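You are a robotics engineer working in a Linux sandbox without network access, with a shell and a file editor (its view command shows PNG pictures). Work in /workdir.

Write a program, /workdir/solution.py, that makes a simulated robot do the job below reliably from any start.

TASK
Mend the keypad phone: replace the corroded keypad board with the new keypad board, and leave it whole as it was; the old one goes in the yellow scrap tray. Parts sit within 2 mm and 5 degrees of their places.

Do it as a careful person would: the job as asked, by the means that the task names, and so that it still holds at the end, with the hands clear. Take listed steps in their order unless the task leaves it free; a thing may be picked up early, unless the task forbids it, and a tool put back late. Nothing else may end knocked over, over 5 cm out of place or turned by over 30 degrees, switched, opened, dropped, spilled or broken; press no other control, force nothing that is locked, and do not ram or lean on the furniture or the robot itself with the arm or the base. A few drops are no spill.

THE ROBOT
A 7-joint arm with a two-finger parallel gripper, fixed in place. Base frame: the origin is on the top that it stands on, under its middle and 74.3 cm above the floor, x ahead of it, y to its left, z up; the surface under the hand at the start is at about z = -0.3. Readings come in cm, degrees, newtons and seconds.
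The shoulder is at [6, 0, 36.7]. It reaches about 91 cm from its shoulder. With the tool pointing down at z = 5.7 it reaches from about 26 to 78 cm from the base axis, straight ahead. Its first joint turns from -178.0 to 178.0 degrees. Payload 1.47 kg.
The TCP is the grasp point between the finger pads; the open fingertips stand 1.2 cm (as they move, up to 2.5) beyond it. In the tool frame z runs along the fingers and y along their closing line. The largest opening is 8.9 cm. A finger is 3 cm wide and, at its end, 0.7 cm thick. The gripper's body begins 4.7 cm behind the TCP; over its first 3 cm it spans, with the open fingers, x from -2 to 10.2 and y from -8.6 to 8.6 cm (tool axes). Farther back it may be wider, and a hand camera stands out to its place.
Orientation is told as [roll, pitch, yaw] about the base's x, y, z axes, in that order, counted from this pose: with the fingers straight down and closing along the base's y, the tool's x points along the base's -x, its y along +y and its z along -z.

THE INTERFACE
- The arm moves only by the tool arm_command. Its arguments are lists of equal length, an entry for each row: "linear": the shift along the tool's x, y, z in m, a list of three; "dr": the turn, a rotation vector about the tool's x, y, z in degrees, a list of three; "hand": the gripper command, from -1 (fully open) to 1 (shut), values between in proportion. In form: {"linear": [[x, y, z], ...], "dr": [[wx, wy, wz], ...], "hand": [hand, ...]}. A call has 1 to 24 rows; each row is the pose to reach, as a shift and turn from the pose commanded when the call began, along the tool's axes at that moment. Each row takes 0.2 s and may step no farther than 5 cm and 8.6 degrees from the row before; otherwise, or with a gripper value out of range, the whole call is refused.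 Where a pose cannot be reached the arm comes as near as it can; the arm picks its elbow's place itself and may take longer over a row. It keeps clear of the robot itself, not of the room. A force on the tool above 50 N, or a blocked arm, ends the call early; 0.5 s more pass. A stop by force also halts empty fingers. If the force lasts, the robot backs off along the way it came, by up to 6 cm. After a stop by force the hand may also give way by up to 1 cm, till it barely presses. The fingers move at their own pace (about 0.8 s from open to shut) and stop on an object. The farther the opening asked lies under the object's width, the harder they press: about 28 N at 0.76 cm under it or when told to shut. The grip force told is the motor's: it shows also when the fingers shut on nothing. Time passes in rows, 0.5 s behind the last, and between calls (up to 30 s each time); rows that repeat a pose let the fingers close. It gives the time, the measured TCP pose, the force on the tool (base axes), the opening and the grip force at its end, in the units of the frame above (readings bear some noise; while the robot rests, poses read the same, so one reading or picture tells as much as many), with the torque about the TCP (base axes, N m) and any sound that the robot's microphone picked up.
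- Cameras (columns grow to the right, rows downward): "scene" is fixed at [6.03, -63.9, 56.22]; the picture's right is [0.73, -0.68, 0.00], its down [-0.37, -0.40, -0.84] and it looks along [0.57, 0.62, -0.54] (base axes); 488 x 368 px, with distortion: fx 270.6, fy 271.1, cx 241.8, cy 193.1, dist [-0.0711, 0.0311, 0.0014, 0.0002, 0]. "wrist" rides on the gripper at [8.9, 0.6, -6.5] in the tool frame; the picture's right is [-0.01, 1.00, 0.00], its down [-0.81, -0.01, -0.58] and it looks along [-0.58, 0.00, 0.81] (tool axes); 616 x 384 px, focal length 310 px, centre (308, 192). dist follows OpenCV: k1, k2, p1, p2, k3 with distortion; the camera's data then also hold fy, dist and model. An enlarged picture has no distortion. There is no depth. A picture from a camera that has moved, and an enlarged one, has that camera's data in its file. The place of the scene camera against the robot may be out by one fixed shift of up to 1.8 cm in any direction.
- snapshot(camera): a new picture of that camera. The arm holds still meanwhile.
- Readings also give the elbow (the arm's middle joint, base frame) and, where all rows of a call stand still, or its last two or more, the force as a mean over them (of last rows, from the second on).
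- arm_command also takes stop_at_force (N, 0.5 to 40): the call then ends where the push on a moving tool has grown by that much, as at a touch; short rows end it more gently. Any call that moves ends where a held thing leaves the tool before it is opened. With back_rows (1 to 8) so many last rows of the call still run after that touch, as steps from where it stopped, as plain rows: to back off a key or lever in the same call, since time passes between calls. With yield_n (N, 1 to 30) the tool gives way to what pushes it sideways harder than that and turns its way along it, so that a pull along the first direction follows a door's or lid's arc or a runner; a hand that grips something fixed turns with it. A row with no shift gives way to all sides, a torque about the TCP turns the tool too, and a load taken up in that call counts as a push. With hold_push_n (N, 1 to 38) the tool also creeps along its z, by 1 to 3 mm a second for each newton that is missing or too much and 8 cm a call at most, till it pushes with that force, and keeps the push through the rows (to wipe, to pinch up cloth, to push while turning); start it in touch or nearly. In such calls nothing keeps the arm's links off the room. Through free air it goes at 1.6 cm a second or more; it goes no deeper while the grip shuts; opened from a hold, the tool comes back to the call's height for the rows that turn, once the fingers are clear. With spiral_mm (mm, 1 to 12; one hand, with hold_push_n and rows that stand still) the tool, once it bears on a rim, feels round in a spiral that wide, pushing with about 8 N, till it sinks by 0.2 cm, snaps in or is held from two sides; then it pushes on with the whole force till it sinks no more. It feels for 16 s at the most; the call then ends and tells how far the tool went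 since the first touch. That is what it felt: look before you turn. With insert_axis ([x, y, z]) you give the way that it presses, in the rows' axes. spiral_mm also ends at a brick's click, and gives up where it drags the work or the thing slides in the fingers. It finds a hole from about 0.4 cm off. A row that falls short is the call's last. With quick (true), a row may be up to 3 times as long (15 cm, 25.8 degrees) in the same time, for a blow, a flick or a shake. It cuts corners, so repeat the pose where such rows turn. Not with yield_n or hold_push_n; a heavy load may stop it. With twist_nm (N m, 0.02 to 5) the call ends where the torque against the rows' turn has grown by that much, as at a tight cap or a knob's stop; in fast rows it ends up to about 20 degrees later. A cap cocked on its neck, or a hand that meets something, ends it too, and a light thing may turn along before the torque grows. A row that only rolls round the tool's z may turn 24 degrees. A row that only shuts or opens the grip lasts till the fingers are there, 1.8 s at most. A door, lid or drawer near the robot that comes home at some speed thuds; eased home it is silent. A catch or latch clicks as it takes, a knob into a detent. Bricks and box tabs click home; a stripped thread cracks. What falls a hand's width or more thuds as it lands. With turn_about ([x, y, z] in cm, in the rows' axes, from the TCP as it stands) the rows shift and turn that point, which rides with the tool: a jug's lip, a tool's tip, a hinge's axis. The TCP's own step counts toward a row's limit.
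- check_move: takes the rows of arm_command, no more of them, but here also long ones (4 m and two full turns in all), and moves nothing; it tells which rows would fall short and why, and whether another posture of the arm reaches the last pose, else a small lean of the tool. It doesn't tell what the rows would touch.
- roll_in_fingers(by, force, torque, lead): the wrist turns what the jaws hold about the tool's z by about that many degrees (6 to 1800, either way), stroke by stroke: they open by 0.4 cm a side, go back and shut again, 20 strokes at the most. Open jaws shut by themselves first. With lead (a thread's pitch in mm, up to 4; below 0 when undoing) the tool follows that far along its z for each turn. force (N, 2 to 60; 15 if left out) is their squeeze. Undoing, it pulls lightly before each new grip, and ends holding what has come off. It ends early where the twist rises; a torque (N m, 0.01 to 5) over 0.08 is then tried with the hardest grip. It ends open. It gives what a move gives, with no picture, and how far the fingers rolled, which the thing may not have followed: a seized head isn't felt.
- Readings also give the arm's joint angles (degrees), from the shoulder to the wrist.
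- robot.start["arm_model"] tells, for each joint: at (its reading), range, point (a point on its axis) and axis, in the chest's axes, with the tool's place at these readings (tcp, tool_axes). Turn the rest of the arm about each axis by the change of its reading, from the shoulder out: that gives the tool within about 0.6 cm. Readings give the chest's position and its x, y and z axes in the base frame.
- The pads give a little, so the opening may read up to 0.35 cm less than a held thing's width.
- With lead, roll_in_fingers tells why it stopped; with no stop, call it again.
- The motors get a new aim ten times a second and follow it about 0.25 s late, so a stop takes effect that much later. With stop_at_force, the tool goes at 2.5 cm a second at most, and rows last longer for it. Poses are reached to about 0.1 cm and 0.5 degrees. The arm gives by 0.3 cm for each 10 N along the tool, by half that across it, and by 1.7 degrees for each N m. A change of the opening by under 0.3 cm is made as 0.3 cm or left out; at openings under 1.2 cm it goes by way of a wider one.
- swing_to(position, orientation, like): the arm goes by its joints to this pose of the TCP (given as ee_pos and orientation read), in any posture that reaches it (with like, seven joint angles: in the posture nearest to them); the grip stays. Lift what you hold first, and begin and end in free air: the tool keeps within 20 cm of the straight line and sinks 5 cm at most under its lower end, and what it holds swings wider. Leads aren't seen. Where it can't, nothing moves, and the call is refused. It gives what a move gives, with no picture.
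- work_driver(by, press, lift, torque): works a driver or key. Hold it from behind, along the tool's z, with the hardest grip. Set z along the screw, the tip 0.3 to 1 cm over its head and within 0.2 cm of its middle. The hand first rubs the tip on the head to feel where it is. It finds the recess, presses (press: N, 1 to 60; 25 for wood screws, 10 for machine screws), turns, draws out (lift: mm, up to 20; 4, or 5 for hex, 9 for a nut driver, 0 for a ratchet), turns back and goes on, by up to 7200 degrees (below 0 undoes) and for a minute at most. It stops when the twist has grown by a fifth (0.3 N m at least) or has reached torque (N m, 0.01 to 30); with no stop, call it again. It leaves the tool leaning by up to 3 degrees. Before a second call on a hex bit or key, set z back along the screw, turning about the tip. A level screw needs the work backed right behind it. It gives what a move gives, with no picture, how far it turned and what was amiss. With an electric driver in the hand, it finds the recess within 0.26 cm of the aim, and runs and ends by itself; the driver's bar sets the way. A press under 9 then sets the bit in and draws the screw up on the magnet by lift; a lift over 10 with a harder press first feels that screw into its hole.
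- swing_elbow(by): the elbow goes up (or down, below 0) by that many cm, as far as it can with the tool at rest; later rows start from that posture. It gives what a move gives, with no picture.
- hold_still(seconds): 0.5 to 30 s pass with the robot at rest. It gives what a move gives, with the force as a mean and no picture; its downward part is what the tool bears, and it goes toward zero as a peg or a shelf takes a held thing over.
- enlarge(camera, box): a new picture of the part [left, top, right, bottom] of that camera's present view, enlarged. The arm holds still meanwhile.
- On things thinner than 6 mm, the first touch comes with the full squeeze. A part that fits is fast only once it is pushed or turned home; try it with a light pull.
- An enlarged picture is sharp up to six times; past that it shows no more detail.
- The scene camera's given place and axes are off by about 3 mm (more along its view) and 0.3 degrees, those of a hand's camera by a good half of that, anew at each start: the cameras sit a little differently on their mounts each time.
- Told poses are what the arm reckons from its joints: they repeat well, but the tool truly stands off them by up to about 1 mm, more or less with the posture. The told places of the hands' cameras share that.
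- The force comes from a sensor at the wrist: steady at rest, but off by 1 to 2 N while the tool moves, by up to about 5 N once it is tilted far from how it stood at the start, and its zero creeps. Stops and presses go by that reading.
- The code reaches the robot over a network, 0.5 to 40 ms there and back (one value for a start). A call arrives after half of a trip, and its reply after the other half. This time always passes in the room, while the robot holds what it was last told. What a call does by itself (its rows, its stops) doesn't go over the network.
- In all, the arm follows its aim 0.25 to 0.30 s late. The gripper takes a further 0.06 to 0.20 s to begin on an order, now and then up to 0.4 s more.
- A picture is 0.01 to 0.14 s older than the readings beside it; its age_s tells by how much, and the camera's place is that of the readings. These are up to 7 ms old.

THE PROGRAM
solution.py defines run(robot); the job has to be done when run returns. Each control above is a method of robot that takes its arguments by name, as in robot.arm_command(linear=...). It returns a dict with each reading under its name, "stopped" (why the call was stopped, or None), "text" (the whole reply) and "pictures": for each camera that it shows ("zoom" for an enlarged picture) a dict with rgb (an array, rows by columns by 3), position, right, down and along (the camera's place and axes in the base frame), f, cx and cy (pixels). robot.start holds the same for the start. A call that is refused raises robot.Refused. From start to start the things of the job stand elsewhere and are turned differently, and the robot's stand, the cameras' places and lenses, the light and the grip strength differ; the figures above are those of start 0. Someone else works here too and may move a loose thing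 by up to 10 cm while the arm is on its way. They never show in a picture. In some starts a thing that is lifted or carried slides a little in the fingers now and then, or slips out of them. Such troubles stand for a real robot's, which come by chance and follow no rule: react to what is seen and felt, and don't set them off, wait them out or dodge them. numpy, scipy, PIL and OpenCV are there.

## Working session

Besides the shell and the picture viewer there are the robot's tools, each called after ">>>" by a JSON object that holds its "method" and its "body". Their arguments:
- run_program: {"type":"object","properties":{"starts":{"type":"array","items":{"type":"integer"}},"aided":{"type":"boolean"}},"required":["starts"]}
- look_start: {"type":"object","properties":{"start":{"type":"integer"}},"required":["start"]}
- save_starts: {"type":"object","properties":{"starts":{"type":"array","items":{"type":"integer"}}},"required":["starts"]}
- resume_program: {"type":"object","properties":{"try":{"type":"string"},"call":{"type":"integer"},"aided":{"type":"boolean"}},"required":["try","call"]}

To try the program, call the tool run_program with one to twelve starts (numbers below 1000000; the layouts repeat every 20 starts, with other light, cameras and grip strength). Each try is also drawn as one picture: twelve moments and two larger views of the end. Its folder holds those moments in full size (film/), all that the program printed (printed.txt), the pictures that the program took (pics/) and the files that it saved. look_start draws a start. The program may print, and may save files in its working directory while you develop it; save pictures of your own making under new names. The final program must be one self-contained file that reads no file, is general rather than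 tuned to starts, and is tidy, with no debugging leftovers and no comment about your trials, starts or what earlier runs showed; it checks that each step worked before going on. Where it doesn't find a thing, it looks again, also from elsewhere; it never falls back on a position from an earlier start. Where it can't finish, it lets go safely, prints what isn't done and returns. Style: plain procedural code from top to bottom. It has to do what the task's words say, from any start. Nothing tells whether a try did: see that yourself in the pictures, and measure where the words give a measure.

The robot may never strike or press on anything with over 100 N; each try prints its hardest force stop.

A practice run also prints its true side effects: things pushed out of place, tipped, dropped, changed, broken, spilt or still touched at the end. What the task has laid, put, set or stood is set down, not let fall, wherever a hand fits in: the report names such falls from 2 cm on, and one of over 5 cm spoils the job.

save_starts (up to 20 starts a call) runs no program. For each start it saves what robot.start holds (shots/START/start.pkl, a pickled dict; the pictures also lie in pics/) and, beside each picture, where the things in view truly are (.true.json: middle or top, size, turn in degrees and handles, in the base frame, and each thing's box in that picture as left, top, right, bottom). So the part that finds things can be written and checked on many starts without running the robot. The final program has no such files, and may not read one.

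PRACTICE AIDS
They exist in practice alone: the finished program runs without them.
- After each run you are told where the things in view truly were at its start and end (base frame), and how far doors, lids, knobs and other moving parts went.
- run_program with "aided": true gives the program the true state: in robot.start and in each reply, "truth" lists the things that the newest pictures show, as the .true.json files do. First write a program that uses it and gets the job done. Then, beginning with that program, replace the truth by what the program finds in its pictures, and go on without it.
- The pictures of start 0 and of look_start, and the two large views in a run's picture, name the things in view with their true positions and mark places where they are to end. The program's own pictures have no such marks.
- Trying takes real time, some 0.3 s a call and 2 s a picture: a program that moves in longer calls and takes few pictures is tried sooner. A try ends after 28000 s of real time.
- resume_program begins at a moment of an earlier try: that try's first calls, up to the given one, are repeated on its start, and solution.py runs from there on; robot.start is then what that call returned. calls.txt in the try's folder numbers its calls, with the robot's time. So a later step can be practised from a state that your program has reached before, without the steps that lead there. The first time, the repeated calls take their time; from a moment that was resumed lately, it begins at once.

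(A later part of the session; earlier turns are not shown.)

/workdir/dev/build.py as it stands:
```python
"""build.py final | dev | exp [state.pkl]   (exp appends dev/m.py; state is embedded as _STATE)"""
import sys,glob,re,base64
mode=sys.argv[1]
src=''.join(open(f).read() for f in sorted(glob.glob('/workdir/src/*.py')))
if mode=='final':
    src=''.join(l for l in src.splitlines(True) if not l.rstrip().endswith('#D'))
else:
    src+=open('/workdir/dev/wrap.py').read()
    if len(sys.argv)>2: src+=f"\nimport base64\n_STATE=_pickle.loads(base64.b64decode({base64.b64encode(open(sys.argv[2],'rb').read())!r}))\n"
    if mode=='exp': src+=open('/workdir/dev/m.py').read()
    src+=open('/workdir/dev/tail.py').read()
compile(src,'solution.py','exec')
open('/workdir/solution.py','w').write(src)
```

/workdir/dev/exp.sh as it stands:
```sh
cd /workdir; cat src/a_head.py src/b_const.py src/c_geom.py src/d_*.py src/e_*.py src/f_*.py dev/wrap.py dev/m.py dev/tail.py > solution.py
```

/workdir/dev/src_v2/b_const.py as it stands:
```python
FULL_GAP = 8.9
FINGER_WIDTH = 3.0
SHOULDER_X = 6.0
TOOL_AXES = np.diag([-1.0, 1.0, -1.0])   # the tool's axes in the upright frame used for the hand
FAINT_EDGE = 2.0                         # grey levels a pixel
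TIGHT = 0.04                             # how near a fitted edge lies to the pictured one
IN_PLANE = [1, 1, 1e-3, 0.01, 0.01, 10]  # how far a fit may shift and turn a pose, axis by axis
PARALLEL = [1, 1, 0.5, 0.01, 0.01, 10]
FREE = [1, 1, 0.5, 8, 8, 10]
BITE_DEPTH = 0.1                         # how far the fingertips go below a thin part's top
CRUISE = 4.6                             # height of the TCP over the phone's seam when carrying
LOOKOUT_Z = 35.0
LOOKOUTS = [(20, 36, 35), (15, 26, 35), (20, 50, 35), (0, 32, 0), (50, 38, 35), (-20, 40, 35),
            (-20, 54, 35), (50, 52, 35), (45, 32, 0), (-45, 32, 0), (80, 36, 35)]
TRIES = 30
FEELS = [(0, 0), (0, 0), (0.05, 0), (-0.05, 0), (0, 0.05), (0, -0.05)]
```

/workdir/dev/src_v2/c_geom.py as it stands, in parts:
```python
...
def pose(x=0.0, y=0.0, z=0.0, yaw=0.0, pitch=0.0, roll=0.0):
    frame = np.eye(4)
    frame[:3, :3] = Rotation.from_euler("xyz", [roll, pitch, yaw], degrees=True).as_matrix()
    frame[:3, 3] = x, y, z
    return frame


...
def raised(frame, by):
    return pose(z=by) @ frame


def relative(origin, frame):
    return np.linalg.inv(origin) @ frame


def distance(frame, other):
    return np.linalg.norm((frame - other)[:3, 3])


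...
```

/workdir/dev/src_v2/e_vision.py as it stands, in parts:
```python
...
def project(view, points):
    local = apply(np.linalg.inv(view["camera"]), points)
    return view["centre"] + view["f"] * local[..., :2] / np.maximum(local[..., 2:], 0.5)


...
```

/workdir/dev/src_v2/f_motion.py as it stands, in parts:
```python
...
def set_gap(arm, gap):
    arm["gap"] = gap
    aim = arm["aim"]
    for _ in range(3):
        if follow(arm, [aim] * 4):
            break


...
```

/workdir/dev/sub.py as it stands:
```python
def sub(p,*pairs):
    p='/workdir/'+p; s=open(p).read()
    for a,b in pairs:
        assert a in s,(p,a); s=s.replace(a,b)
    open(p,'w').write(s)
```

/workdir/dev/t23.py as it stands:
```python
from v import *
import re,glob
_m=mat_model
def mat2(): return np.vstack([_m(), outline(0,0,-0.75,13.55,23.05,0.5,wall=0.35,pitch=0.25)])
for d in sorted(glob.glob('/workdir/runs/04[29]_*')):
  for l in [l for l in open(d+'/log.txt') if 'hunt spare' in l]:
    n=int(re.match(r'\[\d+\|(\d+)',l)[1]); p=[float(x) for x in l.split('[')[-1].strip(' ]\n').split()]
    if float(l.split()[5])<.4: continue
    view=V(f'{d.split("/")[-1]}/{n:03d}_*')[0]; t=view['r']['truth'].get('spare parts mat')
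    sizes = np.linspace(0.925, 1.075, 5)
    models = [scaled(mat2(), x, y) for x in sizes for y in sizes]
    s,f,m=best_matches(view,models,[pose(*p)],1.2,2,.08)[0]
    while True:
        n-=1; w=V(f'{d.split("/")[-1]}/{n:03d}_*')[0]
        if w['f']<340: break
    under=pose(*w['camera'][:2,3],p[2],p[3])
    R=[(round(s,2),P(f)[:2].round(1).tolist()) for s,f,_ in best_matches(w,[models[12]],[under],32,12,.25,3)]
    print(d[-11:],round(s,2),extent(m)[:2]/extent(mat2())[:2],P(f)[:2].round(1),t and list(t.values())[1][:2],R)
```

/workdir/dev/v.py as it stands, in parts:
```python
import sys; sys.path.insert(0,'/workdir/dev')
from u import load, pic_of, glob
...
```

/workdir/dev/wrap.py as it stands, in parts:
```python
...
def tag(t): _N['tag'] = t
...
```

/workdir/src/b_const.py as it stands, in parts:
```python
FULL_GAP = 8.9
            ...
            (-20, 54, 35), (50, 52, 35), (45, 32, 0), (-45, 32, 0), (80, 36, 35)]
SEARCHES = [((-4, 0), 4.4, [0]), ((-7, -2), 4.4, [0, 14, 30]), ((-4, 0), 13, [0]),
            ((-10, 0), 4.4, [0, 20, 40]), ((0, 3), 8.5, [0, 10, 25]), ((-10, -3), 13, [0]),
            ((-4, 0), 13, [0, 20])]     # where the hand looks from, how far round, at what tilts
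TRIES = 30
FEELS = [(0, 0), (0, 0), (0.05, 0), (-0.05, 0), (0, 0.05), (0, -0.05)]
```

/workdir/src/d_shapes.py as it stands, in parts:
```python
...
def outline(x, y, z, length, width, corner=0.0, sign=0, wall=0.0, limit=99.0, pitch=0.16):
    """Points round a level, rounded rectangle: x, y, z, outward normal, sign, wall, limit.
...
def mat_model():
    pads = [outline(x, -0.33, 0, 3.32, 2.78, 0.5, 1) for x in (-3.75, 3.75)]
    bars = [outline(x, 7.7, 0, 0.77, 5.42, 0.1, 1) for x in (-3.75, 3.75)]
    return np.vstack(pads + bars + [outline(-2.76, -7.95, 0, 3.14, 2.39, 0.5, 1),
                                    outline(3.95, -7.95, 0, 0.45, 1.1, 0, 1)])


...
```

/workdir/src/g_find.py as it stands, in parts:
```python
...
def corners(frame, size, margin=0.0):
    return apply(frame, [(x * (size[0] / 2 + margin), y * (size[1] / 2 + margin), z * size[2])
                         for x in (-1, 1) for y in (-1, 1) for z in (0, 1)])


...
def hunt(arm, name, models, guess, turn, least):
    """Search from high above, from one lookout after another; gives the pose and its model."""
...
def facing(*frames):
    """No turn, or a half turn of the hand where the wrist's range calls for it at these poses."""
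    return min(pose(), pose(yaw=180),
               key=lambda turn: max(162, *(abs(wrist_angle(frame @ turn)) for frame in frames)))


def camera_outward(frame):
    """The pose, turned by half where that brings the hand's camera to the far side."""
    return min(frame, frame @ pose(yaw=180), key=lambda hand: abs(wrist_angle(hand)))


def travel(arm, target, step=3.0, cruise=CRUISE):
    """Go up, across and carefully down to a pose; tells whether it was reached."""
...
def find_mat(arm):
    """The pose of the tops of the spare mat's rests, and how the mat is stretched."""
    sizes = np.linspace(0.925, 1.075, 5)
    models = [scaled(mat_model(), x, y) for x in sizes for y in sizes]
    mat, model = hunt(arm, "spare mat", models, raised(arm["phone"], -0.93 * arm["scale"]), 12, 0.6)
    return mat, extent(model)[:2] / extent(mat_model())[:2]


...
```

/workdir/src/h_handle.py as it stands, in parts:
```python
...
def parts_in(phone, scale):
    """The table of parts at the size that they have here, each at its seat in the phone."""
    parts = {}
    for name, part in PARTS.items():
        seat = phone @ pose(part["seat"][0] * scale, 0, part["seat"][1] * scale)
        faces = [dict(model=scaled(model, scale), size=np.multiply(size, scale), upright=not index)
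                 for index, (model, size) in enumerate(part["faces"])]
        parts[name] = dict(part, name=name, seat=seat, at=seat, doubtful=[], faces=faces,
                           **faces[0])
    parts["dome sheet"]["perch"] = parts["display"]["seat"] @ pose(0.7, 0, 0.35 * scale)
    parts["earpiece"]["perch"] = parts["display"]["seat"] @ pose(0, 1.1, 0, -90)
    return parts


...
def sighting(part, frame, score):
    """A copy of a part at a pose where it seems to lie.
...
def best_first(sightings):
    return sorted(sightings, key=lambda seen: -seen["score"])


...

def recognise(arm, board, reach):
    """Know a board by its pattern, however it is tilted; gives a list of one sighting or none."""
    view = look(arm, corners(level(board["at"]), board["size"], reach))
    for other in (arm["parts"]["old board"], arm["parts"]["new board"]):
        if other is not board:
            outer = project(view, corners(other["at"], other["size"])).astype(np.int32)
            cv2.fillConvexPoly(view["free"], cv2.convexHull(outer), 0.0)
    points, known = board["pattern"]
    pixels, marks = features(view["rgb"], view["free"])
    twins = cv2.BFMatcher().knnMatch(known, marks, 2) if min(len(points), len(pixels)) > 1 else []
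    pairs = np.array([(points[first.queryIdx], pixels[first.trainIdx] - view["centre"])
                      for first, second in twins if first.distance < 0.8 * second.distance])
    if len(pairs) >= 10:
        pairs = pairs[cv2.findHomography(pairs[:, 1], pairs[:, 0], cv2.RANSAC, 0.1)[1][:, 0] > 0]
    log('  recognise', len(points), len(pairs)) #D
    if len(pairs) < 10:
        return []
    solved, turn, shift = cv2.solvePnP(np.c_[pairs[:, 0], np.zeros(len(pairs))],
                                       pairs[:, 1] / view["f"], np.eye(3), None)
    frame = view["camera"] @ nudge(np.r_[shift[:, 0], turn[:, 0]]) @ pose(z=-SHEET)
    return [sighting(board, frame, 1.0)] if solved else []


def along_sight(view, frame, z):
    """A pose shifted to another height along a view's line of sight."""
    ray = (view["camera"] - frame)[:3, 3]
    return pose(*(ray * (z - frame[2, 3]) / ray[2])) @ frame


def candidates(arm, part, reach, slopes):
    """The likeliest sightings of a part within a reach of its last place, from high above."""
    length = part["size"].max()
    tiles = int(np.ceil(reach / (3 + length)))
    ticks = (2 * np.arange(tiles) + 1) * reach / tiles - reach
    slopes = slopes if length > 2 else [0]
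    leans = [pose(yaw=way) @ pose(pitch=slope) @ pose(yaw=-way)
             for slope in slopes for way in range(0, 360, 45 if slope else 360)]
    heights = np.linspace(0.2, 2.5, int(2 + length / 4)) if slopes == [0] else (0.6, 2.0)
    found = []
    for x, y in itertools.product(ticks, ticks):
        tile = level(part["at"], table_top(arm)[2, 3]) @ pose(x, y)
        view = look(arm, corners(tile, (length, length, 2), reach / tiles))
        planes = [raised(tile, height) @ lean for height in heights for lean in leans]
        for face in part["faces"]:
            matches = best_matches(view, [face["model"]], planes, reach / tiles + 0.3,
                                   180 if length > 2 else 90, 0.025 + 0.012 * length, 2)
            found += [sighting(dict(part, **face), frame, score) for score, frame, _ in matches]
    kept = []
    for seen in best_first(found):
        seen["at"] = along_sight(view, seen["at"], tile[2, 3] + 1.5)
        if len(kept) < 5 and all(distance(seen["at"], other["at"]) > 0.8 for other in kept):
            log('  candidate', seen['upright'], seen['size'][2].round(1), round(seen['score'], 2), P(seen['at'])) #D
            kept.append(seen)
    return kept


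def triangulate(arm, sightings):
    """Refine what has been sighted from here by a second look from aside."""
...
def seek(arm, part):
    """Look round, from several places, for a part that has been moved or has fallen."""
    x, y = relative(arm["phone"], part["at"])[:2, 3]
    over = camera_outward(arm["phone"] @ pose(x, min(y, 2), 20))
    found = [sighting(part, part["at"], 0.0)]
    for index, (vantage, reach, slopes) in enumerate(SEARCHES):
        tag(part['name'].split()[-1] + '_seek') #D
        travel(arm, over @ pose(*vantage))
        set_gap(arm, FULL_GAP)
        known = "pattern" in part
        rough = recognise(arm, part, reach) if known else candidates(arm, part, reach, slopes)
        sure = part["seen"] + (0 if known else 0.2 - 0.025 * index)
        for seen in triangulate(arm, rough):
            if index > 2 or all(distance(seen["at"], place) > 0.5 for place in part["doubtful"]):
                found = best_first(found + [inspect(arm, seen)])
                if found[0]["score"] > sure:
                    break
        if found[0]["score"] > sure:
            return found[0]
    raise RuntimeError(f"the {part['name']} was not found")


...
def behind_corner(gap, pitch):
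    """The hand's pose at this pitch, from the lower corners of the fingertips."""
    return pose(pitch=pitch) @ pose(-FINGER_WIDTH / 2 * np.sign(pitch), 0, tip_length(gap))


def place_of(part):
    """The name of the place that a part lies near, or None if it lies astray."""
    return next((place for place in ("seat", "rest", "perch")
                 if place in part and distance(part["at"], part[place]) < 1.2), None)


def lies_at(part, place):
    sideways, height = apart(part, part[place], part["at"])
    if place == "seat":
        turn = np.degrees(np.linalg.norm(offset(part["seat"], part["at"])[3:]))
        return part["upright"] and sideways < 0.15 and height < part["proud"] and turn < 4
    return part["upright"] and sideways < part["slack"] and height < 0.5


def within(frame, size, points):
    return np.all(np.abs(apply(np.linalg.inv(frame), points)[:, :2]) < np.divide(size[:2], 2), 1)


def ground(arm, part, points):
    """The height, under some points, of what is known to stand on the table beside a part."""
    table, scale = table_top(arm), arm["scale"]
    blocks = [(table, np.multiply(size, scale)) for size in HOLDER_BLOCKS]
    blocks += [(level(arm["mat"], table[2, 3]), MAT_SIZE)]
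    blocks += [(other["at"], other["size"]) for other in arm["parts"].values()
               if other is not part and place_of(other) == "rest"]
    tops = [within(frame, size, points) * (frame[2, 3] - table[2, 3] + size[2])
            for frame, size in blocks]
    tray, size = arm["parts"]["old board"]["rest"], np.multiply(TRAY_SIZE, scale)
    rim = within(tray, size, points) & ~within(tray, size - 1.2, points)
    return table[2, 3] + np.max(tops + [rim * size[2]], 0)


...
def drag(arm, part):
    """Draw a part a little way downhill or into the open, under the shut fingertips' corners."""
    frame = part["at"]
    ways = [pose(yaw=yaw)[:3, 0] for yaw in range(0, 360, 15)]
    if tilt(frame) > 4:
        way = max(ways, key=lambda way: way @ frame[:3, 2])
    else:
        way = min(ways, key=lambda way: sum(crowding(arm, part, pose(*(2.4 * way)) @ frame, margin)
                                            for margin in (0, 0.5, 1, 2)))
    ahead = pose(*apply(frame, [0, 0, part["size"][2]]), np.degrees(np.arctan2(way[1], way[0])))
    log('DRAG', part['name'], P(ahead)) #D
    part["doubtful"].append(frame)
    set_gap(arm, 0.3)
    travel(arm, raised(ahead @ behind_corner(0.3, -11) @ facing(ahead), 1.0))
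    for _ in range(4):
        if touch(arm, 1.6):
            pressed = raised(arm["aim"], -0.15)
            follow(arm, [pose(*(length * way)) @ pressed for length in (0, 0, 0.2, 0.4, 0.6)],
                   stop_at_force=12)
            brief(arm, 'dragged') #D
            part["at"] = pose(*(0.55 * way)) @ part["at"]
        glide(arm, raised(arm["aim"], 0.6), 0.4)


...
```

```bash
cd /workdir && cat > /tmp/e.py <<'E'
import sys; sys.path.insert(0,'/workdir/dev')
from sub import sub
sub('src/d_shapes.py',('''                                    outline(3.95, -7.95, 0, 0.45, 1.1, 0, 1)])''',
'''                                    outline(3.95, -7.95, 0, 0.45, 1.1, 0, 1),
                                    outline(0, 0, -0.75, 13.55, 23.05, 0.5, 0, 0.35, pitch=0.25)])'''))
sub('src/g_find.py',('''    mat, model = hunt(arm, "spare mat", models, raised(arm["phone"], -0.93 * arm["scale"]), 12, 0.6)
''','''    guess = raised(arm["phone"], -0.93 * arm["scale"])
    mat, model = hunt(arm, "spare mat", models, guess, 12, 0.57)
'''))
sub('src/b_const.py',('''SEARCHES = [((-4, 0), 4.4, [0]), ((-7, -2), 4.4, [0, 14, 30]), ((-4, 0), 13, [0]),
            ((-10, 0), 4.4, [0, 20, 40]), ((0, 3), 8.5, [0, 10, 25]), ((-10, -3), 13, [0]),
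            ((-4, 0), 13, [0, 20])]     # where the hand looks from, how far round, at what tilts
TRIES = 30
FEELS = [(0, 0), (0, 0), (0.05, 0), (-0.05, 0), (0, 0.05), (0, -0.05)]
''','''TRIES = 30
FEELS = [(0, 0), (0, 0), (0.05, 0), (-0.05, 0), (0, 0.05), (0, -0.05)]

# Searches for a lost part: round which place, where the hand looks from, how far, at what tilts.
SEARCHES = [("last", (-4, 0), 4.4, [0]), ("last", (-7, -2), 4.4, [0, 14, 30]),
            ("last", (-4, 0), 13, [0]), ("midway", (-4, 0), 13, [0]),
            ("last", (-10, 0), 4.4, [0, 20, 40]), ("last", (0, 3), 8.5, [0, 10, 25]),
            ("midway", (-7, 0), 15, [0, 20]), ("last", (-10, -3), 13, [0, 20])]
'''))
sub('src/h_handle.py',('pose(0, 1.1, 0, -90)','pose(yaw=-90)'),
('''    kept = []
    for seen in best_first(found):
        seen["at"] = along_sight(view, seen["at"], tile[2, 3] + 1.5)
        if len(kept) < 5 and all(distance(seen["at"], other["at"]) > 0.8 for other in kept):
''','''    kept = []
    for seen in best_first(found):
        seen["at"] = along_sight(view, seen["at"], tile[2, 3] + 1.5)
        taken = [within(other["at"], other["size"], [seen["at"][:3, 3]])
                 for other in others_at_rest(arm, part)]
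        taken += [distance(seen["at"], other["at"]) < 0.8 for other in kept]
        if len(kept) < 5 and not any(taken):
'''),
('''def recognise(arm, board, reach):''','''def others_at_rest(arm, part):
    return [other for name, other in arm["parts"].items()
            if name != part["name"] and "rest" in other and lies_at(other, "rest")]


def recognise(arm, board, reach):'''),
('''    for other in (arm["parts"]["old board"], arm["parts"]["new board"]):
        if other is not board:
            outer = project(view, corners(other["at"], other["size"])).astype(np.int32)
            cv2.fillConvexPoly(view["free"], cv2.convexHull(outer), 0.0)
''','''    for other in others_at_rest(arm, board):
        outer = project(view, corners(other["at"], other["size"])).astype(np.int32)
        cv2.fillConvexPoly(view["free"], cv2.convexHull(outer), 0.0)
'''),
('''    x, y = relative(arm["phone"], part["at"])[:2, 3]
    over = camera_outward(arm["phone"] @ pose(x, min(y, 2), 20))
    found = [sighting(part, part["at"], 0.0)]
    for index, (vantage, reach, slopes) in enumerate(SEARCHES):
        tag(part['name'].split()[-1] + '_seek') #D
        travel(arm, over @ pose(*vantage))
        set_gap(arm, FULL_GAP)
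        known = "pattern" in part
        rough = recognise(arm, part, reach) if known else candidates(arm, part, reach, slopes)
        sure = part["seen"] + (0 if known else 0.2 - 0.025 * index)
        for seen in triangulate(arm, rough):
''','''    midway = pose(*(part["seat"] + part.get("rest", part["at"]))[:3, 3] / 2)
    found = [sighting(part, part["at"], 0.0)]
    for index, (place, vantage, reach, slopes) in enumerate(SEARCHES):
        tag(part['name'].split()[-1] + '_seek') #D
        lost = dict(part, at=midway) if place == "midway" else part
        x, y = relative(arm["phone"], lost["at"])[:2, 3]
        travel(arm, camera_outward(arm["phone"] @ pose(x, min(y, 2), 20)) @ pose(*vantage))
        set_gap(arm, FULL_GAP)
        known = "pattern" in part and recognise(arm, lost, reach)
        sure = part["seen"] + (0 if known else 0.2 - 0.02 * index)
        for seen in triangulate(arm, known or candidates(arm, lost, reach, slopes)):
'''),
('''    blocks += [(other["at"], other["size"]) for other in arm["parts"].values()
               if other is not part and place_of(other) == "rest"]
''','''    blocks += [(other["at"], other["size"]) for other in others_at_rest(arm, part)]
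'''),
('''    set_gap(arm, 0.3)
    travel(arm, raised(ahead @ behind_corner(0.3, -11) @ facing(ahead), 1.0))''','''    set_gap(arm, 0.0)
    travel(arm, raised(ahead @ behind_corner(0.0, -11) @ facing(ahead), 1.0))'''))
E
python /tmp/e.py; cd dev; sed -i 's/^_m=mat_model/mat2=mat_model/; /^def mat2/d; s/n-=1; w=V(f.*$/n-=1; w=V(f"{d.split(chr(47))[-1]}\/{n:03d}_*")[0]/; s/<340/<380/' t23.py; python t23.py | tail -n 11
```

```text
/042_start8 0.7 [1. 1.] [26.2 26.5] [25.9, 26.5] [(0.63, [26.3, 26.4]), (0.46, [25.6, 26.6]), (0.45, [26.8, 26.2])]
/042_start9 0.85 [1. 1.] [57.6 21.2] [57.7, 21.2] [(0.76, [57.8, 21.1]), (0.45, [57.4, 20.7]), (0.42, [58.0, 21.6])]
/049_start0 0.28 [1.    0.963] [34.3 25.7] [26.5, 26.6] [(0.4, [27.0, 25.9]), (0.34, [26.5, 26.4]), (0.33, [28.1, 29.5])]
/049_start0 0.5 [1.038 0.963] [18.6 27.1] [26.5, 26.6] [(0.6, [26.4, 26.4]), (0.4, [25.9, 26.5]), (0.34, [18.7, 27.2])]
049_start12 0.82 [1.075 0.963] [68.5 25.3] [68.4, 25.2] [(0.57, [68.5, 25.2]), (0.34, [36.3, 5.1]), (0.34, [41.1, -0.4])]
049_start16 0.82 [0.925 0.925] [45.1  1.4] [45.1, 1.5] [(0.57, [45.0, 1.5]), (0.36, [41.5, 4.7]), (0.35, [67.2, 16.2])]
/049_start2 0.88 [1.    1.038] [59.3 24.8] [59.3, 24.7] [(0.68, [59.2, 24.9]), (0.42, [61.8, 21.9]), (0.4, [58.9, 24.4])]
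/049_start4 0.69 [0.963 1.038] [26.8 26.1] [26.7, 26.1] [(0.57, [26.6, 26.4]), (0.42, [26.1, 26.7]), (0.36, [27.1, 26.2])]
/049_start6 0.76 [1. 1.] [55.6 20. ] [55.7, 19.9] [(0.76, [55.8, 20.0]), (0.4, [55.4, 19.6]), (0.4, [67.3, 33.0])]
/049_start8 0.69 [1. 1.] [26.1 26.6] [25.9, 26.5] [(0.63, [26.2, 26.4]), (0.43, [25.4, 26.6]), (0.43, [26.7, 26.5])]
/049_start9 0.85 [1. 1.] [57.7 21.3] [57.7, 21.2] [(0.75, [57.6, 21.2]), (0.39, [58.2, 21.7]), (0.36, [57.4, 20.7])]
```

```bash
cd /workdir && sed -i 's/guess, 12, 0.57)/guess, 12, 0.58)/' src/g_find.py && python dev/build.py dev && python -c "import ast;ast.parse(open('solution.py').read())" && df -h /workdir | tail -1 && du -sh runs && rm -rf runs/029_* runs/03[0-8]_* && du -sh runs
```

```text
/dev/vda        252G   12G   70G  15% /
11G	runs
6.6G	runs
```

>>> {"method": "run_program", "body": {"starts": [200,201,202,203,204,205,206,207,208,209,210,211], "aided": true}}

```text
start 200: the program ran to its end; ended at 3031 s after 2367 calls; force stops 0; side effects: none; picture: runs/050_start200/film.png
truly, at the start (base frame, cm): new keypad board middle [64.6, 26.2, 1.1], turned -6.0 degrees; rubber keymat middle [48.1, 23.6, 2.5], turned -6.0 degrees; red front shell middle [45.3, 23.8, 2.2], turned -6.0 degrees; yellow scrap tray top [52.1, 10.1, 0.1], turned 15.0 degrees; keypad phone leaflet middle [47.9, 49.7, 13.8], turned -6.0 degrees; yellow scrap tray middle [52.1, 10.1, 0.8], turned 15.0 degrees; circuit board mat middle [65.0, 29.5, 0.3], turned -6.0 degrees; spare parts mat middle [26.5, 26.6, 0.2], turned -6.0 degrees; camera bezel middle [12.6, 27.6, 1.0], turned -6.0 degrees; copper heat plate middle [13.4, 33.4, 0.9], turned -6.0 degrees
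truly, at the end (base frame, cm): new keypad board middle [45.3, 23.8, 2.3], turned -6.0 degrees; oblong earpiece middle [40.7, 24.3, 2.4], turned -6.0 degrees; small display middle [43.3, 24.0, 2.4], turned -5.0 degrees; white dome sheet middle [48.1, 23.5, 2.2], turned -6.0 degrees; rubber keymat middle [48.5, 23.5, 2.6], turned 177.0 degrees; red front shell middle [27.2, 33.9, 1.3], turned -6.0 degrees; corroded keypad board middle [52.1, 10.1, 0.3], turned 15.0 degrees; yellow scrap tray top [52.1, 10.1, 0.1], turned 15.0 degrees; yellow scrap tray middle [52.1, 10.1, 0.8], turned 15.0 degrees; circuit board mat middle [65.0, 29.5, 0.3], turned -6.0 degrees; keypad phone leaflet middle [47.9, 49.7, 13.8], turned -6.0 degrees; spare parts mat middle [26.5, 26.6, 0.2], turned -6.0 degrees; camera bezel middle [12.6, 27.6, 1.0], turned -6.0 degrees; copper heat plate middle [13.4, 33.4, 0.9], turned -6.0 degrees
Stopped: the keymat could not be put in its place. Not done: rebuild it on the new board, close the shell.

start 201: the program ran to its end; ended at 1061 s after 839 calls; force stops 0; side effects: none; picture: runs/050_start201/film.png
truly, at the start (base frame, cm): new keypad board middle [42.1, 1.3, 1.2], turned -133.0 degrees; rubber keymat middle [50.7, 17.9, 2.7], turned -128.0 degrees; red front shell middle [52.4, 20.2, 2.4], turned -128.0 degrees; yellow scrap tray top [35.1, 20.5, 0.1], turned -151.0 degrees; yellow scrap tray middle [35.1, 20.5, 0.9], turned -151.0 degrees
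truly, at the end (base frame, cm): rubber keymat middle [50.7, 17.9, 2.7], turned -128.0 degrees; red front shell middle [52.4, 20.2, 2.4], turned -128.0 degrees; corroded keypad board middle [35.2, 20.6, 0.4], turned -152.0 degrees; yellow scrap tray top [35.1, 20.5, 0.1], turned -151.0 degrees; yellow scrap tray middle [35.1, 20.5, 0.9], turned -151.0 degrees; circuit board mat middle [44.7, -1.2, 0.4], turned -133.0 degrees; keypad phone leaflet middle [72.6, 2.3, 12.5], turned -129.0 degrees; spare parts mat middle [65.0, 34.5, 0.4], turned -128.0 degrees
The phone is mended and the corroded board is in the scrap tray.

start 202: the program ran to its end; ended at 1234 s after 965 calls; force stops 0; side effects: none; picture: runs/050_start202/film.png
truly, at the start (base frame, cm): new keypad board middle [31.5, -3.5, 1.1], turned -141.0 degrees; rubber keymat middle [42.3, 10.9, 2.7], turned -138.0 degrees; red front shell middle [44.5, 12.9, 2.3], turned -138.0 degrees; yellow scrap tray top [22.1, 6.6, 0.0], turned -116.0 degrees; yellow scrap tray middle [22.1, 6.6, 0.8], turned -116.0 degrees; spare parts mat middle [59.3, 24.7, 0.2], turned -138.0 degrees
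truly, at the end (base frame, cm): rubber keymat middle [42.3, 10.9, 2.7], turned -138.0 degrees; red front shell middle [44.5, 12.9, 2.3], turned -139.0 degrees; corroded keypad board middle [22.2, 6.7, 0.3], turned -116.0 degrees; yellow scrap tray top [22.1, 6.6, 0.0], turned -116.0 degrees; circuit board mat middle [33.8, -6.4, 0.2], turned -141.0 degrees; keypad phone leaflet middle [62.1, -6.6, 12.8], turned -139.0 degrees; yellow scrap tray middle [22.1, 6.6, 0.8], turned -116.0 degrees; spare parts mat middle [59.3, 24.7, 0.2], turned -138.0 degrees; camera bezel middle [69.6, 34.4, 0.9], turned -138.0 degrees; copper heat plate middle [73.8, 29.2, 0.8], turned -138.0 degrees; selfie camera middle [66.0, 39.0, 0.9], turned -138.0 degrees
The phone is mended and the corroded board is in the scrap tray.

start 203: the program ran to its end; ended at 1229 s after 957 calls; force stops 0; side effects: none; picture: runs/050_start203/film.png
truly, at the start (base frame, cm): new keypad board middle [35.0, 3.2, 1.0], turned -128.0 degrees; rubber keymat middle [44.7, 19.8, 2.4], turned -129.0 degrees; red front shell middle [46.4, 21.9, 2.0], turned -129.0 degrees; yellow scrap tray top [26.1, 23.4, -0.1], turned -117.0 degrees; circuit board mat middle [38.0, 0.9, 0.2], turned -128.0 degrees; keypad phone leaflet middle [67.7, 4.7, 13.1], turned -129.0 degrees; yellow scrap tray middle [26.1, 23.4, 0.6], turned -117.0 degrees
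truly, at the end (base frame, cm): rubber keymat middle [44.7, 19.9, 2.3], turned -129.0 degrees; red front shell middle [46.4, 21.9, 2.0], turned -129.0 degrees; corroded keypad board middle [25.9, 23.5, 0.2], turned -117.0 degrees; yellow scrap tray top [26.1, 23.4, -0.1], turned -117.0 degrees; yellow scrap tray middle [26.1, 23.4, 0.6], turned -117.0 degrees; circuit board mat middle [38.0, 0.9, 0.2], turned -128.0 degrees; keypad phone leaflet middle [67.7, 4.7, 13.1], turned -129.0 degrees; spare parts mat middle [59.1, 36.1, 0.1], turned -129.0 degrees; camera bezel middle [67.5, 47.2, 1.0], turned -129.0 degrees; copper heat plate middle [72.1, 43.0, 0.9], turned -129.0 degrees
The phone is mended and the corroded board is in the scrap tray.

start 204: the program ran to its end; ended at 1389 s after 1048 calls; force stops 0; side effects: none; picture: runs/050_start204/film.png
truly, at the start (base frame, cm): new keypad board middle [68.7, 28.7, 0.9], turned -1.0 degrees; rubber keymat middle [48.3, 24.7, 2.4], turned -1.0 degrees; red front shell middle [45.6, 24.7, 2.1], turned -1.0 degrees; yellow scrap tray top [60.2, 16.4, 0.0], turned 10.0 degrees; copper heat plate middle [12.6, 32.4, 0.9], turned -1.0 degrees; camera bezel middle [12.2, 25.9, 1.0], turned -1.0 degrees; spare parts mat middle [26.7, 26.1, 0.2], turned -1.0 degrees; selfie camera middle [11.8, 20.2, 1.0], turned -1.0 degrees; small parts mat middle [7.2, 26.4, 0.2], turned -1.0 degrees; keypad phone leaflet middle [48.0, 52.2, 12.0], turned -1.0 degrees
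truly, at the end (base frame, cm): rubber keymat middle [48.3, 24.7, 2.3], turned -1.0 degrees; red front shell middle [45.6, 24.7, 2.1], turned -1.0 degrees; corroded keypad board middle [60.2, 16.3, 0.2], turned 11.0 degrees; yellow scrap tray top [60.2, 16.4, 0.0], turned 10.0 degrees; yellow scrap tray middle [60.2, 16.4, 0.7], turned 10.0 degrees; circuit board mat middle [68.8, 32.4, 0.2], turned -1.0 degrees; keypad phone leaflet middle [48.0, 52.2, 12.0], turned -1.0 degrees; spare parts mat middle [26.7, 26.1, 0.2], turned -1.0 degrees
The phone is mended and the corroded board is in the scrap tray.

start 205: the program ran to its end; ended at 1358 s after 1084 calls; force stops 0; side effects: none; picture: runs/050_start205/film.png
truly, at the start (base frame, cm): new keypad board middle [36.7, 3.0, 1.2], turned -132.0 degrees; rubber keymat middle [47.5, 17.8, 2.4], turned -134.0 degrees; red front shell middle [49.3, 19.6, 2.1], turned -134.0 degrees; yellow scrap tray top [29.6, 29.8, 0.1], turned -161.0 degrees; yellow scrap tray middle [29.6, 29.8, 0.8], turned -161.0 degrees; circuit board mat middle [39.5, 0.5, 0.4], turned -132.0 degrees
truly, at the end (base frame, cm): rubber keymat middle [47.5, 17.8, 2.4], turned -134.0 degrees; red front shell middle [49.3, 19.6, 2.1], turned -134.0 degrees; corroded keypad board middle [29.5, 29.8, 0.3], turned -161.0 degrees; yellow scrap tray top [29.5, 29.9, 0.1], turned -161.0 degrees; circuit board mat middle [39.5, 0.5, 0.4], turned -132.0 degrees; keypad phone leaflet middle [70.3, 2.1, 13.8], turned -135.0 degrees; yellow scrap tray middle [29.5, 29.9, 0.8], turned -161.0 degrees; spare parts mat middle [63.3, 32.5, 0.4], turned -134.0 degrees; camera bezel middle [72.6, 42.7, 1.0], turned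 -134.0 degrees; copper heat plate middle [77.0, 38.0, 1.0], turned -134.0 degrees
The phone is mended and the corroded board is in the scrap tray.

start 206: the program ran to its end; ended at 1477 s after 1290 calls; force stops 0; side effects: none; picture: runs/050_start206/film.png
truly, at the start (base frame, cm): new keypad board middle [26.8, -6.6, 1.1], turned -139.0 degrees; rubber keymat middle [38.6, 6.6, 2.4], turned -140.0 degrees; red front shell middle [40.6, 8.3, 2.1], turned -140.0 degrees; yellow scrap tray top [25.9, 10.2, 0.0], turned -137.0 degrees; keypad phone leaflet middle [59.8, -10.9, 13.7], turned -140.0 degrees; circuit board mat middle [29.1, -9.2, 0.2], turned -139.0 degrees; yellow scrap tray middle [25.9, 10.2, 0.7], turned -137.0 degrees; spare parts mat middle [55.7, 19.9, 0.2], turned -140.0 degrees; copper heat plate middle [70.1, 24.1, 0.8], turned -140.0 degrees
truly, at the end (base frame, cm): new keypad board middle [40.6, 8.3, 2.1], turned -140.0 degrees; small display middle [42.1, 9.6, 2.2], turned -140.0 degrees; rubber keymat middle [38.6, 6.6, 2.4], turned -140.0 degrees; red front shell middle [60.9, 13.8, 1.2], turned -140.0 degrees; corroded keypad board middle [25.8, 10.4, 0.2], turned -137.0 degrees; yellow scrap tray top [25.9, 10.2, 0.0], turned -137.0 degrees; spare parts mat middle [55.7, 19.9, 0.2], turned -140.0 degrees; keypad phone leaflet middle [59.8, -10.9, 13.7], turned -140.0 degrees; small parts mat middle [70.6, 32.5, 0.2], turned -140.0 degrees; wide cover plate middle [78.4, 31.1, 0.9], turned -140.0 degrees; yellow scrap tray middle [25.9, 10.2, 0.7], turned -137.0 degrees; circuit board mat middle [29.1, -9.2, 0.2], turned -139.0 degrees
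Stopped: the front shell could not be put in its place. Not done: close the shell.

start 207: the program ran to its end; ended at 1324 s after 1041 calls; force stops 0; side effects: none; picture: runs/050_start207/film.png
truly, at the start (base frame, cm): new keypad board middle [39.9, -6.3, 1.0], turned -127.0 degrees; rubber keymat middle [49.1, 9.8, 2.6], turned -132.0 degrees; red front shell middle [51.0, 11.9, 2.3], turned -132.0 degrees; yellow scrap tray top [34.5, 15.0, 0.0], turned 180.0 degrees; yellow scrap tray middle [34.5, 15.0, 0.8], turned 180.0 degrees; circuit board mat middle [42.9, -8.5, 0.2], turned -127.0 degrees; spare parts mat middle [64.4, 25.5, 0.2], turned -132.0 degrees
truly, at the end (base frame, cm): rubber keymat middle [49.1, 9.9, 2.6], turned -132.0 degrees; red front shell middle [51.0, 11.9, 2.3], turned -132.0 degrees; corroded keypad board middle [34.5, 15.1, 0.3], turned 179.0 degrees; yellow scrap tray top [34.4, 15.0, 0.0], turned 180.0 degrees; yellow scrap tray middle [34.4, 15.0, 0.8], turned 180.0 degrees; circuit board mat middle [42.9, -8.5, 0.2], turned -127.0 degrees; keypad phone leaflet middle [72.0, -6.0, 13.6], turned -131.0 degrees; spare parts mat middle [64.4, 25.5, 0.2], turned -132.0 degrees; camera bezel middle [73.7, 36.6, 0.9], turned -132.0 degrees; copper heat plate middle [78.3, 32.2, 0.9], turned -132.0 degrees
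The phone is mended and the corroded board is in the scrap tray.

start 208: the program ran to its end; ended at 1513 s after 1126 calls; force stops 0; side effects: none; picture: runs/050_start208/film.png
truly, at the start (base frame, cm): new keypad board middle [64.9, 32.1, 1.1], turned 8.0 degrees; rubber keymat middle [47.8, 26.5, 2.5], turned 3.0 degrees; red front shell middle [45.0, 26.4, 2.2], turned 3.0 degrees; yellow scrap tray top [63.7, 10.4, 0.0], turned 19.0 degrees; yellow scrap tray middle [63.7, 10.4, 0.7], turned 19.0 degrees; circuit board mat middle [64.4, 35.4, 0.3], turned 8.0 degrees; spare parts mat middle [25.9, 26.5, 0.2], turned 3.0 degrees
truly, at the end (base frame, cm): rubber keymat middle [47.8, 26.6, 2.5], turned 3.0 degrees; red front shell middle [45.0, 26.4, 2.2], turned 3.0 degrees; corroded keypad board middle [63.7, 10.3, 0.3], turned 18.0 degrees; yellow scrap tray top [63.7, 10.4, 0.0], turned 19.0 degrees; circuit board mat middle [64.4, 35.4, 0.3], turned 8.0 degrees; keypad phone leaflet middle [43.6, 53.1, 12.4], turned 2.0 degrees; yellow scrap tray middle [63.7, 10.4, 0.7], turned 19.0 degrees; spare parts mat middle [25.9, 26.5, 0.2], turned 3.0 degrees
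The phone is mended and the corroded board is in the scrap tray.

start 209: the program ran to its end; ended at 1144 s after 922 calls; force stops 0; side effects: none; picture: runs/050_start209/film.png
truly, at the start (base frame, cm): new keypad board middle [32.2, -7.2, 1.4], turned -137.0 degrees; rubber keymat middle [41.2, 6.9, 2.9], turned -137.0 degrees; red front shell middle [43.2, 8.8, 2.6], turned -137.0 degrees; yellow scrap tray top [24.6, 10.4, 0.4], turned -156.0 degrees; keypad phone leaflet middle [59.8, -12.7, 13.9], turned -135.0 degrees; spare parts mat middle [57.7, 21.2, 0.6], turned -137.0 degrees; yellow scrap tray middle [24.6, 10.4, 1.1], turned -156.0 degrees; circuit board mat middle [34.6, -9.7, 0.5], turned -137.0 degrees; camera bezel middle [67.6, 31.2, 1.3], turned -137.0 degrees; copper heat plate middle [71.9, 26.2, 1.3], turned -137.0 degrees
truly, at the end (base frame, cm): rubber keymat middle [41.2, 7.0, 2.9], turned -137.0 degrees; red front shell middle [43.2, 8.8, 2.6], turned -137.0 degrees; corroded keypad board middle [24.6, 10.4, 0.6], turned -157.0 degrees; yellow scrap tray top [24.6, 10.4, 0.4], turned -156.0 degrees; yellow scrap tray middle [24.6, 10.4, 1.1], turned -156.0 degrees; circuit board mat middle [34.6, -9.7, 0.5], turned -137.0 degrees; keypad phone leaflet middle [59.8, -12.7, 13.9], turned -135.0 degrees; spare parts mat middle [57.7, 21.2, 0.6], turned -137.0 degrees; camera bezel middle [67.6, 31.2, 1.3], turned -137.0 degrees; copper heat plate middle [71.9, 26.2, 1.3], turned -137.0 degrees
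The phone is mended and the corroded board is in the scrap tray.

start 210: the program ran to its end; ended at 1196 s after 983 calls; force stops 0; side effects: none; picture: runs/050_start210/film.png
truly, at the start (base frame, cm): new keypad board middle [32.6, 2.7, 0.7], turned -127.0 degrees; rubber keymat middle [41.6, 17.4, 1.9], turned -130.0 degrees; red front shell middle [43.2, 19.3, 1.6], turned -130.0 degrees; yellow scrap tray top [20.7, 18.7, -0.4], turned -162.0 degrees; yellow scrap tray middle [20.7, 18.7, 0.3], turned -162.0 degrees; spare parts mat middle [56.1, 33.3, -0.2], turned -130.0 degrees; vibration motor middle [58.7, 52.7, 0.7], turned -130.0 degrees
truly, at the end (base frame, cm): rubber keymat middle [41.5, 17.4, 1.9], turned -130.0 degrees; red front shell middle [43.2, 19.3, 1.6], turned -130.0 degrees; corroded keypad board middle [20.7, 18.7, -0.2], turned -162.0 degrees; yellow scrap tray top [20.7, 18.7, -0.4], turned -162.0 degrees; circuit board mat middle [35.5, 0.5, -0.1], turned -127.0 degrees; keypad phone leaflet middle [63.5, 2.7, 12.1], turned -129.0 degrees; yellow scrap tray middle [20.7, 18.7, 0.3], turned -162.0 degrees; spare parts mat middle [56.1, 33.3, -0.2], turned -130.0 degrees
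The phone is mended and the corroded board is in the scrap tray.

start 211: the program ran to its end; ended at 1132 s after 884 calls; force stops 0; side effects: none; picture: runs/050_start211/film.png
truly, at the start (base frame, cm): new keypad board middle [36.2, -2.9, 1.3], turned -141.0 degrees; rubber keymat middle [46.6, 13.1, 2.9], turned -134.0 degrees; red front shell middle [48.6, 15.1, 2.6], turned -134.0 degrees; yellow scrap tray top [32.9, 20.3, 0.3], turned -136.0 degrees; yellow scrap tray middle [32.9, 20.3, 1.1], turned -136.0 degrees; circuit board mat middle [38.3, -5.5, 0.5], turned -141.0 degrees; spare parts mat middle [62.5, 28.1, 0.5], turned -134.0 degrees; keypad phone leaflet middle [74.0, 1.8, 14.0], turned -136.0 degrees
truly, at the end (base frame, cm): rubber keymat middle [46.6, 13.1, 2.9], turned -134.0 degrees; red front shell middle [48.6, 15.1, 2.6], turned -134.0 degrees; corroded keypad board middle [32.9, 20.4, 0.6], turned -136.0 degrees; yellow scrap tray top [32.9, 20.3, 0.3], turned -136.0 degrees; yellow scrap tray middle [32.9, 20.3, 1.1], turned -136.0 degrees; circuit board mat middle [38.3, -5.5, 0.5], turned -141.0 degrees; spare parts mat middle [62.5, 28.1, 0.5], turned -134.0 degrees; keypad phone leaflet middle [74.0, 1.8, 14.0], turned -136.0 degrees; camera bezel middle [72.0, 38.6, 1.2], turned -134.0 degrees; copper heat plate middle [76.4, 33.9, 1.2], turned -134.0 degrees
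The phone is mended and the corroded board is in the scrap tray.
```

```bash
cd /workdir && dev/S 050; bash dev/L 050_start206 | sed -n '/TRANSFER front shell seat 0/,$p' | head -n 24; bash dev/L 050_start206 "front shell" | head -n 12
```

```text
050_start200 fron>1 keym>1 dome>3 disp>1 earp>2 old>1 new<1 earp<1 disp<1 dome<3 UNSEEN SOUGHT UNSEEN | Stopped: the keymat could not be put in its 
050_start201 fron>1 keym>1 dome>2 disp>1 earp>1 old>1 new<1 earp<1 disp<1 dome<1 keym<1 fron<1 P12:0.12 P20:0.13 P28:0.01 | The phone is mended and the corroded board i
050_start202 fron>1 keym>1 dome>2 disp>1 earp>1 old>1 new<1 earp<1 disp<1 dome<2 keym<1 fron<1 P12:0.12 P20:-0.02 | The phone is mended and the corroded board i
050_start203 fron>1 keym>1 dome>3 disp>1 earp>1 old>1 new<1 earp<1 disp<1 dome<1 keym<1 fron<1 P12:0.13 P20:0.14 P28:0.00 | The phone is mended and the corroded board i
050_start204 REACH fron>1 keym>1 b dome>5 disp>1 earp>1 old>1 REACH new<1 earp<1 disp<1 dome<1 keym<1 fron<1 P12:0.12 P20:0.13 P28:0.13 P35:-0.01 | The phone is mended and the corroded board i
050_start205 fron>1 keym>1 UNSEEN SOUGHT dome>4 disp>1 earp>1 old>1 new<1 earp<1 SLIP disp<2 dome<1 keym<1 fron<1 P12:0.12 P20:0.13 P28:0.01 | The phone is mended and the corroded board i
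050_start206 fron>1 keym>1 b dome>6 disp>1 earp>1 old>1 REACH new<1 earp<1 disp<1 dome<1 REACH keym<1 REACH REACH REACH REACH REACH REACH REACH REACH REACH REACH REACH REACH REACH REACH REACH REACH REACH REACH REACH REACH REACH REACH REACH REACH REACH REACH REACH REACH REACH REACH REACH REACH REACH REACH REACH REACH REACH REACH REACH REACH REACH REACH REACH REACH REACH REACH REACH REACH REACH REACH REACH REACH REACH REACH REACH REACH REACH REACH REACH REACH | Stopped: the front shell could not be put in
050_start207 fron>1 keym>1 dome>2 disp>1 earp>1 old>1 new<1 SOUGHT BLK earp<3 disp<1 dome<3 keym<1 fron<1 P12:0.14 P20:0.14 P28:0.01 | The phone is mended and the corroded board i
050_start208 fron>1 keym>1 dome>3 disp>1 earp>2 old>1 new<1 earp<1 SOUGHT disp<1 dome<2 keym<2 fron<1 P12:0.10 P20:0.09 P28:-0.03 | The phone is mended and the corroded board i
050_start209 fron>1 keym>1 dome>3 disp>1 earp>1 old>1 REACH new<1 earp<1 disp<1 dome<1 keym<1 fron<1 P12:0.12 P20:0.08 P28:-0.01 | The phone is mended and the corroded board i
050_start210 fron>1 UP keym>2 dome>2 disp>1 earp>1 old>1 new<1 earp<1 disp<1 dome<1 keym<1 fron<1 P12:0.11 P20:-0.01 | The phone is mended and the corroded board i
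050_start211 fron>1 keym>1 dome>2 disp>1 earp>1 old>1 new<1 earp<1 disp<1 dome<1 keym<1 fron<1 P12:0.12 P20:0.11 P28:0.01 | The phone is mended and the corroded board i
[987|194] TRANSFER front shell seat 0 [-18.936 8.899 -.863 -.091 . .] False
[988|194] REACH [60.12, 13.05, 6.3] [.1, .0, -140.1] F [-.4, -.8, .2] gap 5.48 grip .0 ['out of reach, approached as far as the arm can: ro']
[989|194] REACH [60.17, 13.12, 6.27] [.1, .1, -140.1] F [-.5, .1, .0] gap 5.48 grip .1 ['out of reach, approached as far as the arm can: ro']
[998|197] measure front shell 3 [-.01 .018 -.01 -.024] .74 free [-.008 .02 -.012 -.022 .01 .227] .74 bow .0
[998|197] LOCATE front shell [-.01 .018 -.01 -.024 -. -.] .74 True .9
[998|197] TRUE red front shell [60.9, 13.8, 1.2] [10.8, 4.5, .9] -140.0 0 [.8, 1.7]
[998|197] TRANSFER front shell seat 1 [-18.946 8.917 -.868 -.115 -. .] False
[999|197] REACH [60.05, 13.27, 6.32] [.0, .0, -140.1] F [-.1, -.6, .4] gap 5.48 grip .1 ['out of reach, approached as far as the arm can: ro']
[1000|197] REACH [60.19, 13.36, 6.32] [.1, .1, -140.1] F [-.5, -.2, .3] gap 5.48 grip .0 ['out of reach, approached as far as the arm can: ro']
[1008|200] measure front shell 3 [.007 -.004 .021 .007] .8 free [.002 -.006 .025 .024 .204 -.176] .83 bow .0
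[1008|200] LOCATE front shell [.007 -.004 .021 .007 .002 -.] .8 True .9
[1008|200] TRUE red front shell [60.9, 13.8, 1.2] [10.8, 4.5, .9] -140.0 0 [.8, 1.7]
[1008|200] TRANSFER front shell seat 2 [-18.938 8.913 -.857 -.107 .002 -.] False
[1009|200] REACH [60.02, 13.27, 6.29] [.1, .2, -139.6] F [-.3, -.1, -.1] gap 5.48 grip .0 ['out of reach, approached as far as the arm can: ro']
[1010|200] REACH [60.04, 13.25, 6.32] [.1, .3, -139.6] F [-.4, -.1, .0] gap 5.48 grip .0 ['out of reach, approached as far as the arm can: ro']
[1018|203] measure front shell 3 [-. -.019 .018 .001] .72 free [.001 -.018 .016 -.012 -.052 .03] .72 bow .0
[1018|203] LOCATE front shell [-. -.019 .018 .001 -.002 .] .72 True .9
[1018|203] TRUE red front shell [60.9, 13.8, 1.2] [10.8, 4.5, .9] -140.0 0 [.8, 1.7]
[1018|203] TRANSFER front shell seat 3 [-18.938 8.894 -.848 -.107 -. -.] False
[1019|203] REACH [60.16, 13.05, 6.31] [.1, .2, -140.4] F [-.7, .2, .3] gap 5.48 grip .0 ['out of reach, approached as far as the arm can: ro']
[1020|203] REACH [60.24, 13.12, 6.34] [.2, .1, -140.4] F [-.3, -.3, .2] gap 5.48 grip .1 ['out of reach, approached as far as the arm can: ro']
[1028|206] measure front shell 3 [.017 .014 -.04 .033] .7 free [.018 .017 -.045 .033 -.211 .424] .71 bow .0
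[1028|206] LOCATE front shell [.017 .014 -.04 .033 -. -.] .7 True .9
[1028|206] TRUE red front shell [60.9, 13.8, 1.2] [10.8, 4.5, .9] -140.0 0 [.8, 1.7]
[114|37] measure front shell 3 [.029 .002 -.017 .087] .69 free [.028 .005 -.021 .105 .134 .393] .71 bow .0
[114|37] LOCATE front shell [.029 .002 -.017 .087 .001 .] .69 True .9
[114|37] TRUE red front shell [40.6, 8.3, 2.1] [10.8, 4.5, .9] -140.0 0 [1.6, 2.5]
[114|37] TRANSFER front shell rest 0 [19.015 -8.894 .889 .087 .001 .] False
[127|38] measure front shell 1 [-.01 -.022 -. -.1] .82 free [-.019 -.022 .008 -.09 .146 .057] .84 bow .0
[127|38] TRUE red front shell [40.6, 8.3, 3.1] [10.8, 4.5, .9] -140.0 0 [2.7, 3.6]
[132|39] measure front shell 1 [.001 -.012 -. -.084] .89 free [-.002 -.011 . -.07 .1 .125] .91 bow .0
[147|42] measure front shell 3 [-.044 -.024 .081 .02] .77 free [-.048 -.025 .086 .04 .105 .05] .77 bow .0
[147|42] LOCATE front shell [-.044 -.024 .081 .02 .001 .] .77 True .9
[147|42] TRUE red front shell [60.9, 13.8, 1.2] [10.8, 4.5, .9] -140.0 0 [.8, 1.7]
[147|42] TRANSFER front shell rest 1 [-.044 -.024 .04 .02 .001 .] True
[987|194] measure front shell 3 [.095 .027 -.011 -.111] .73 free [.098 .031 -.016 -.099 .036 .286] .75 bow .0
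```

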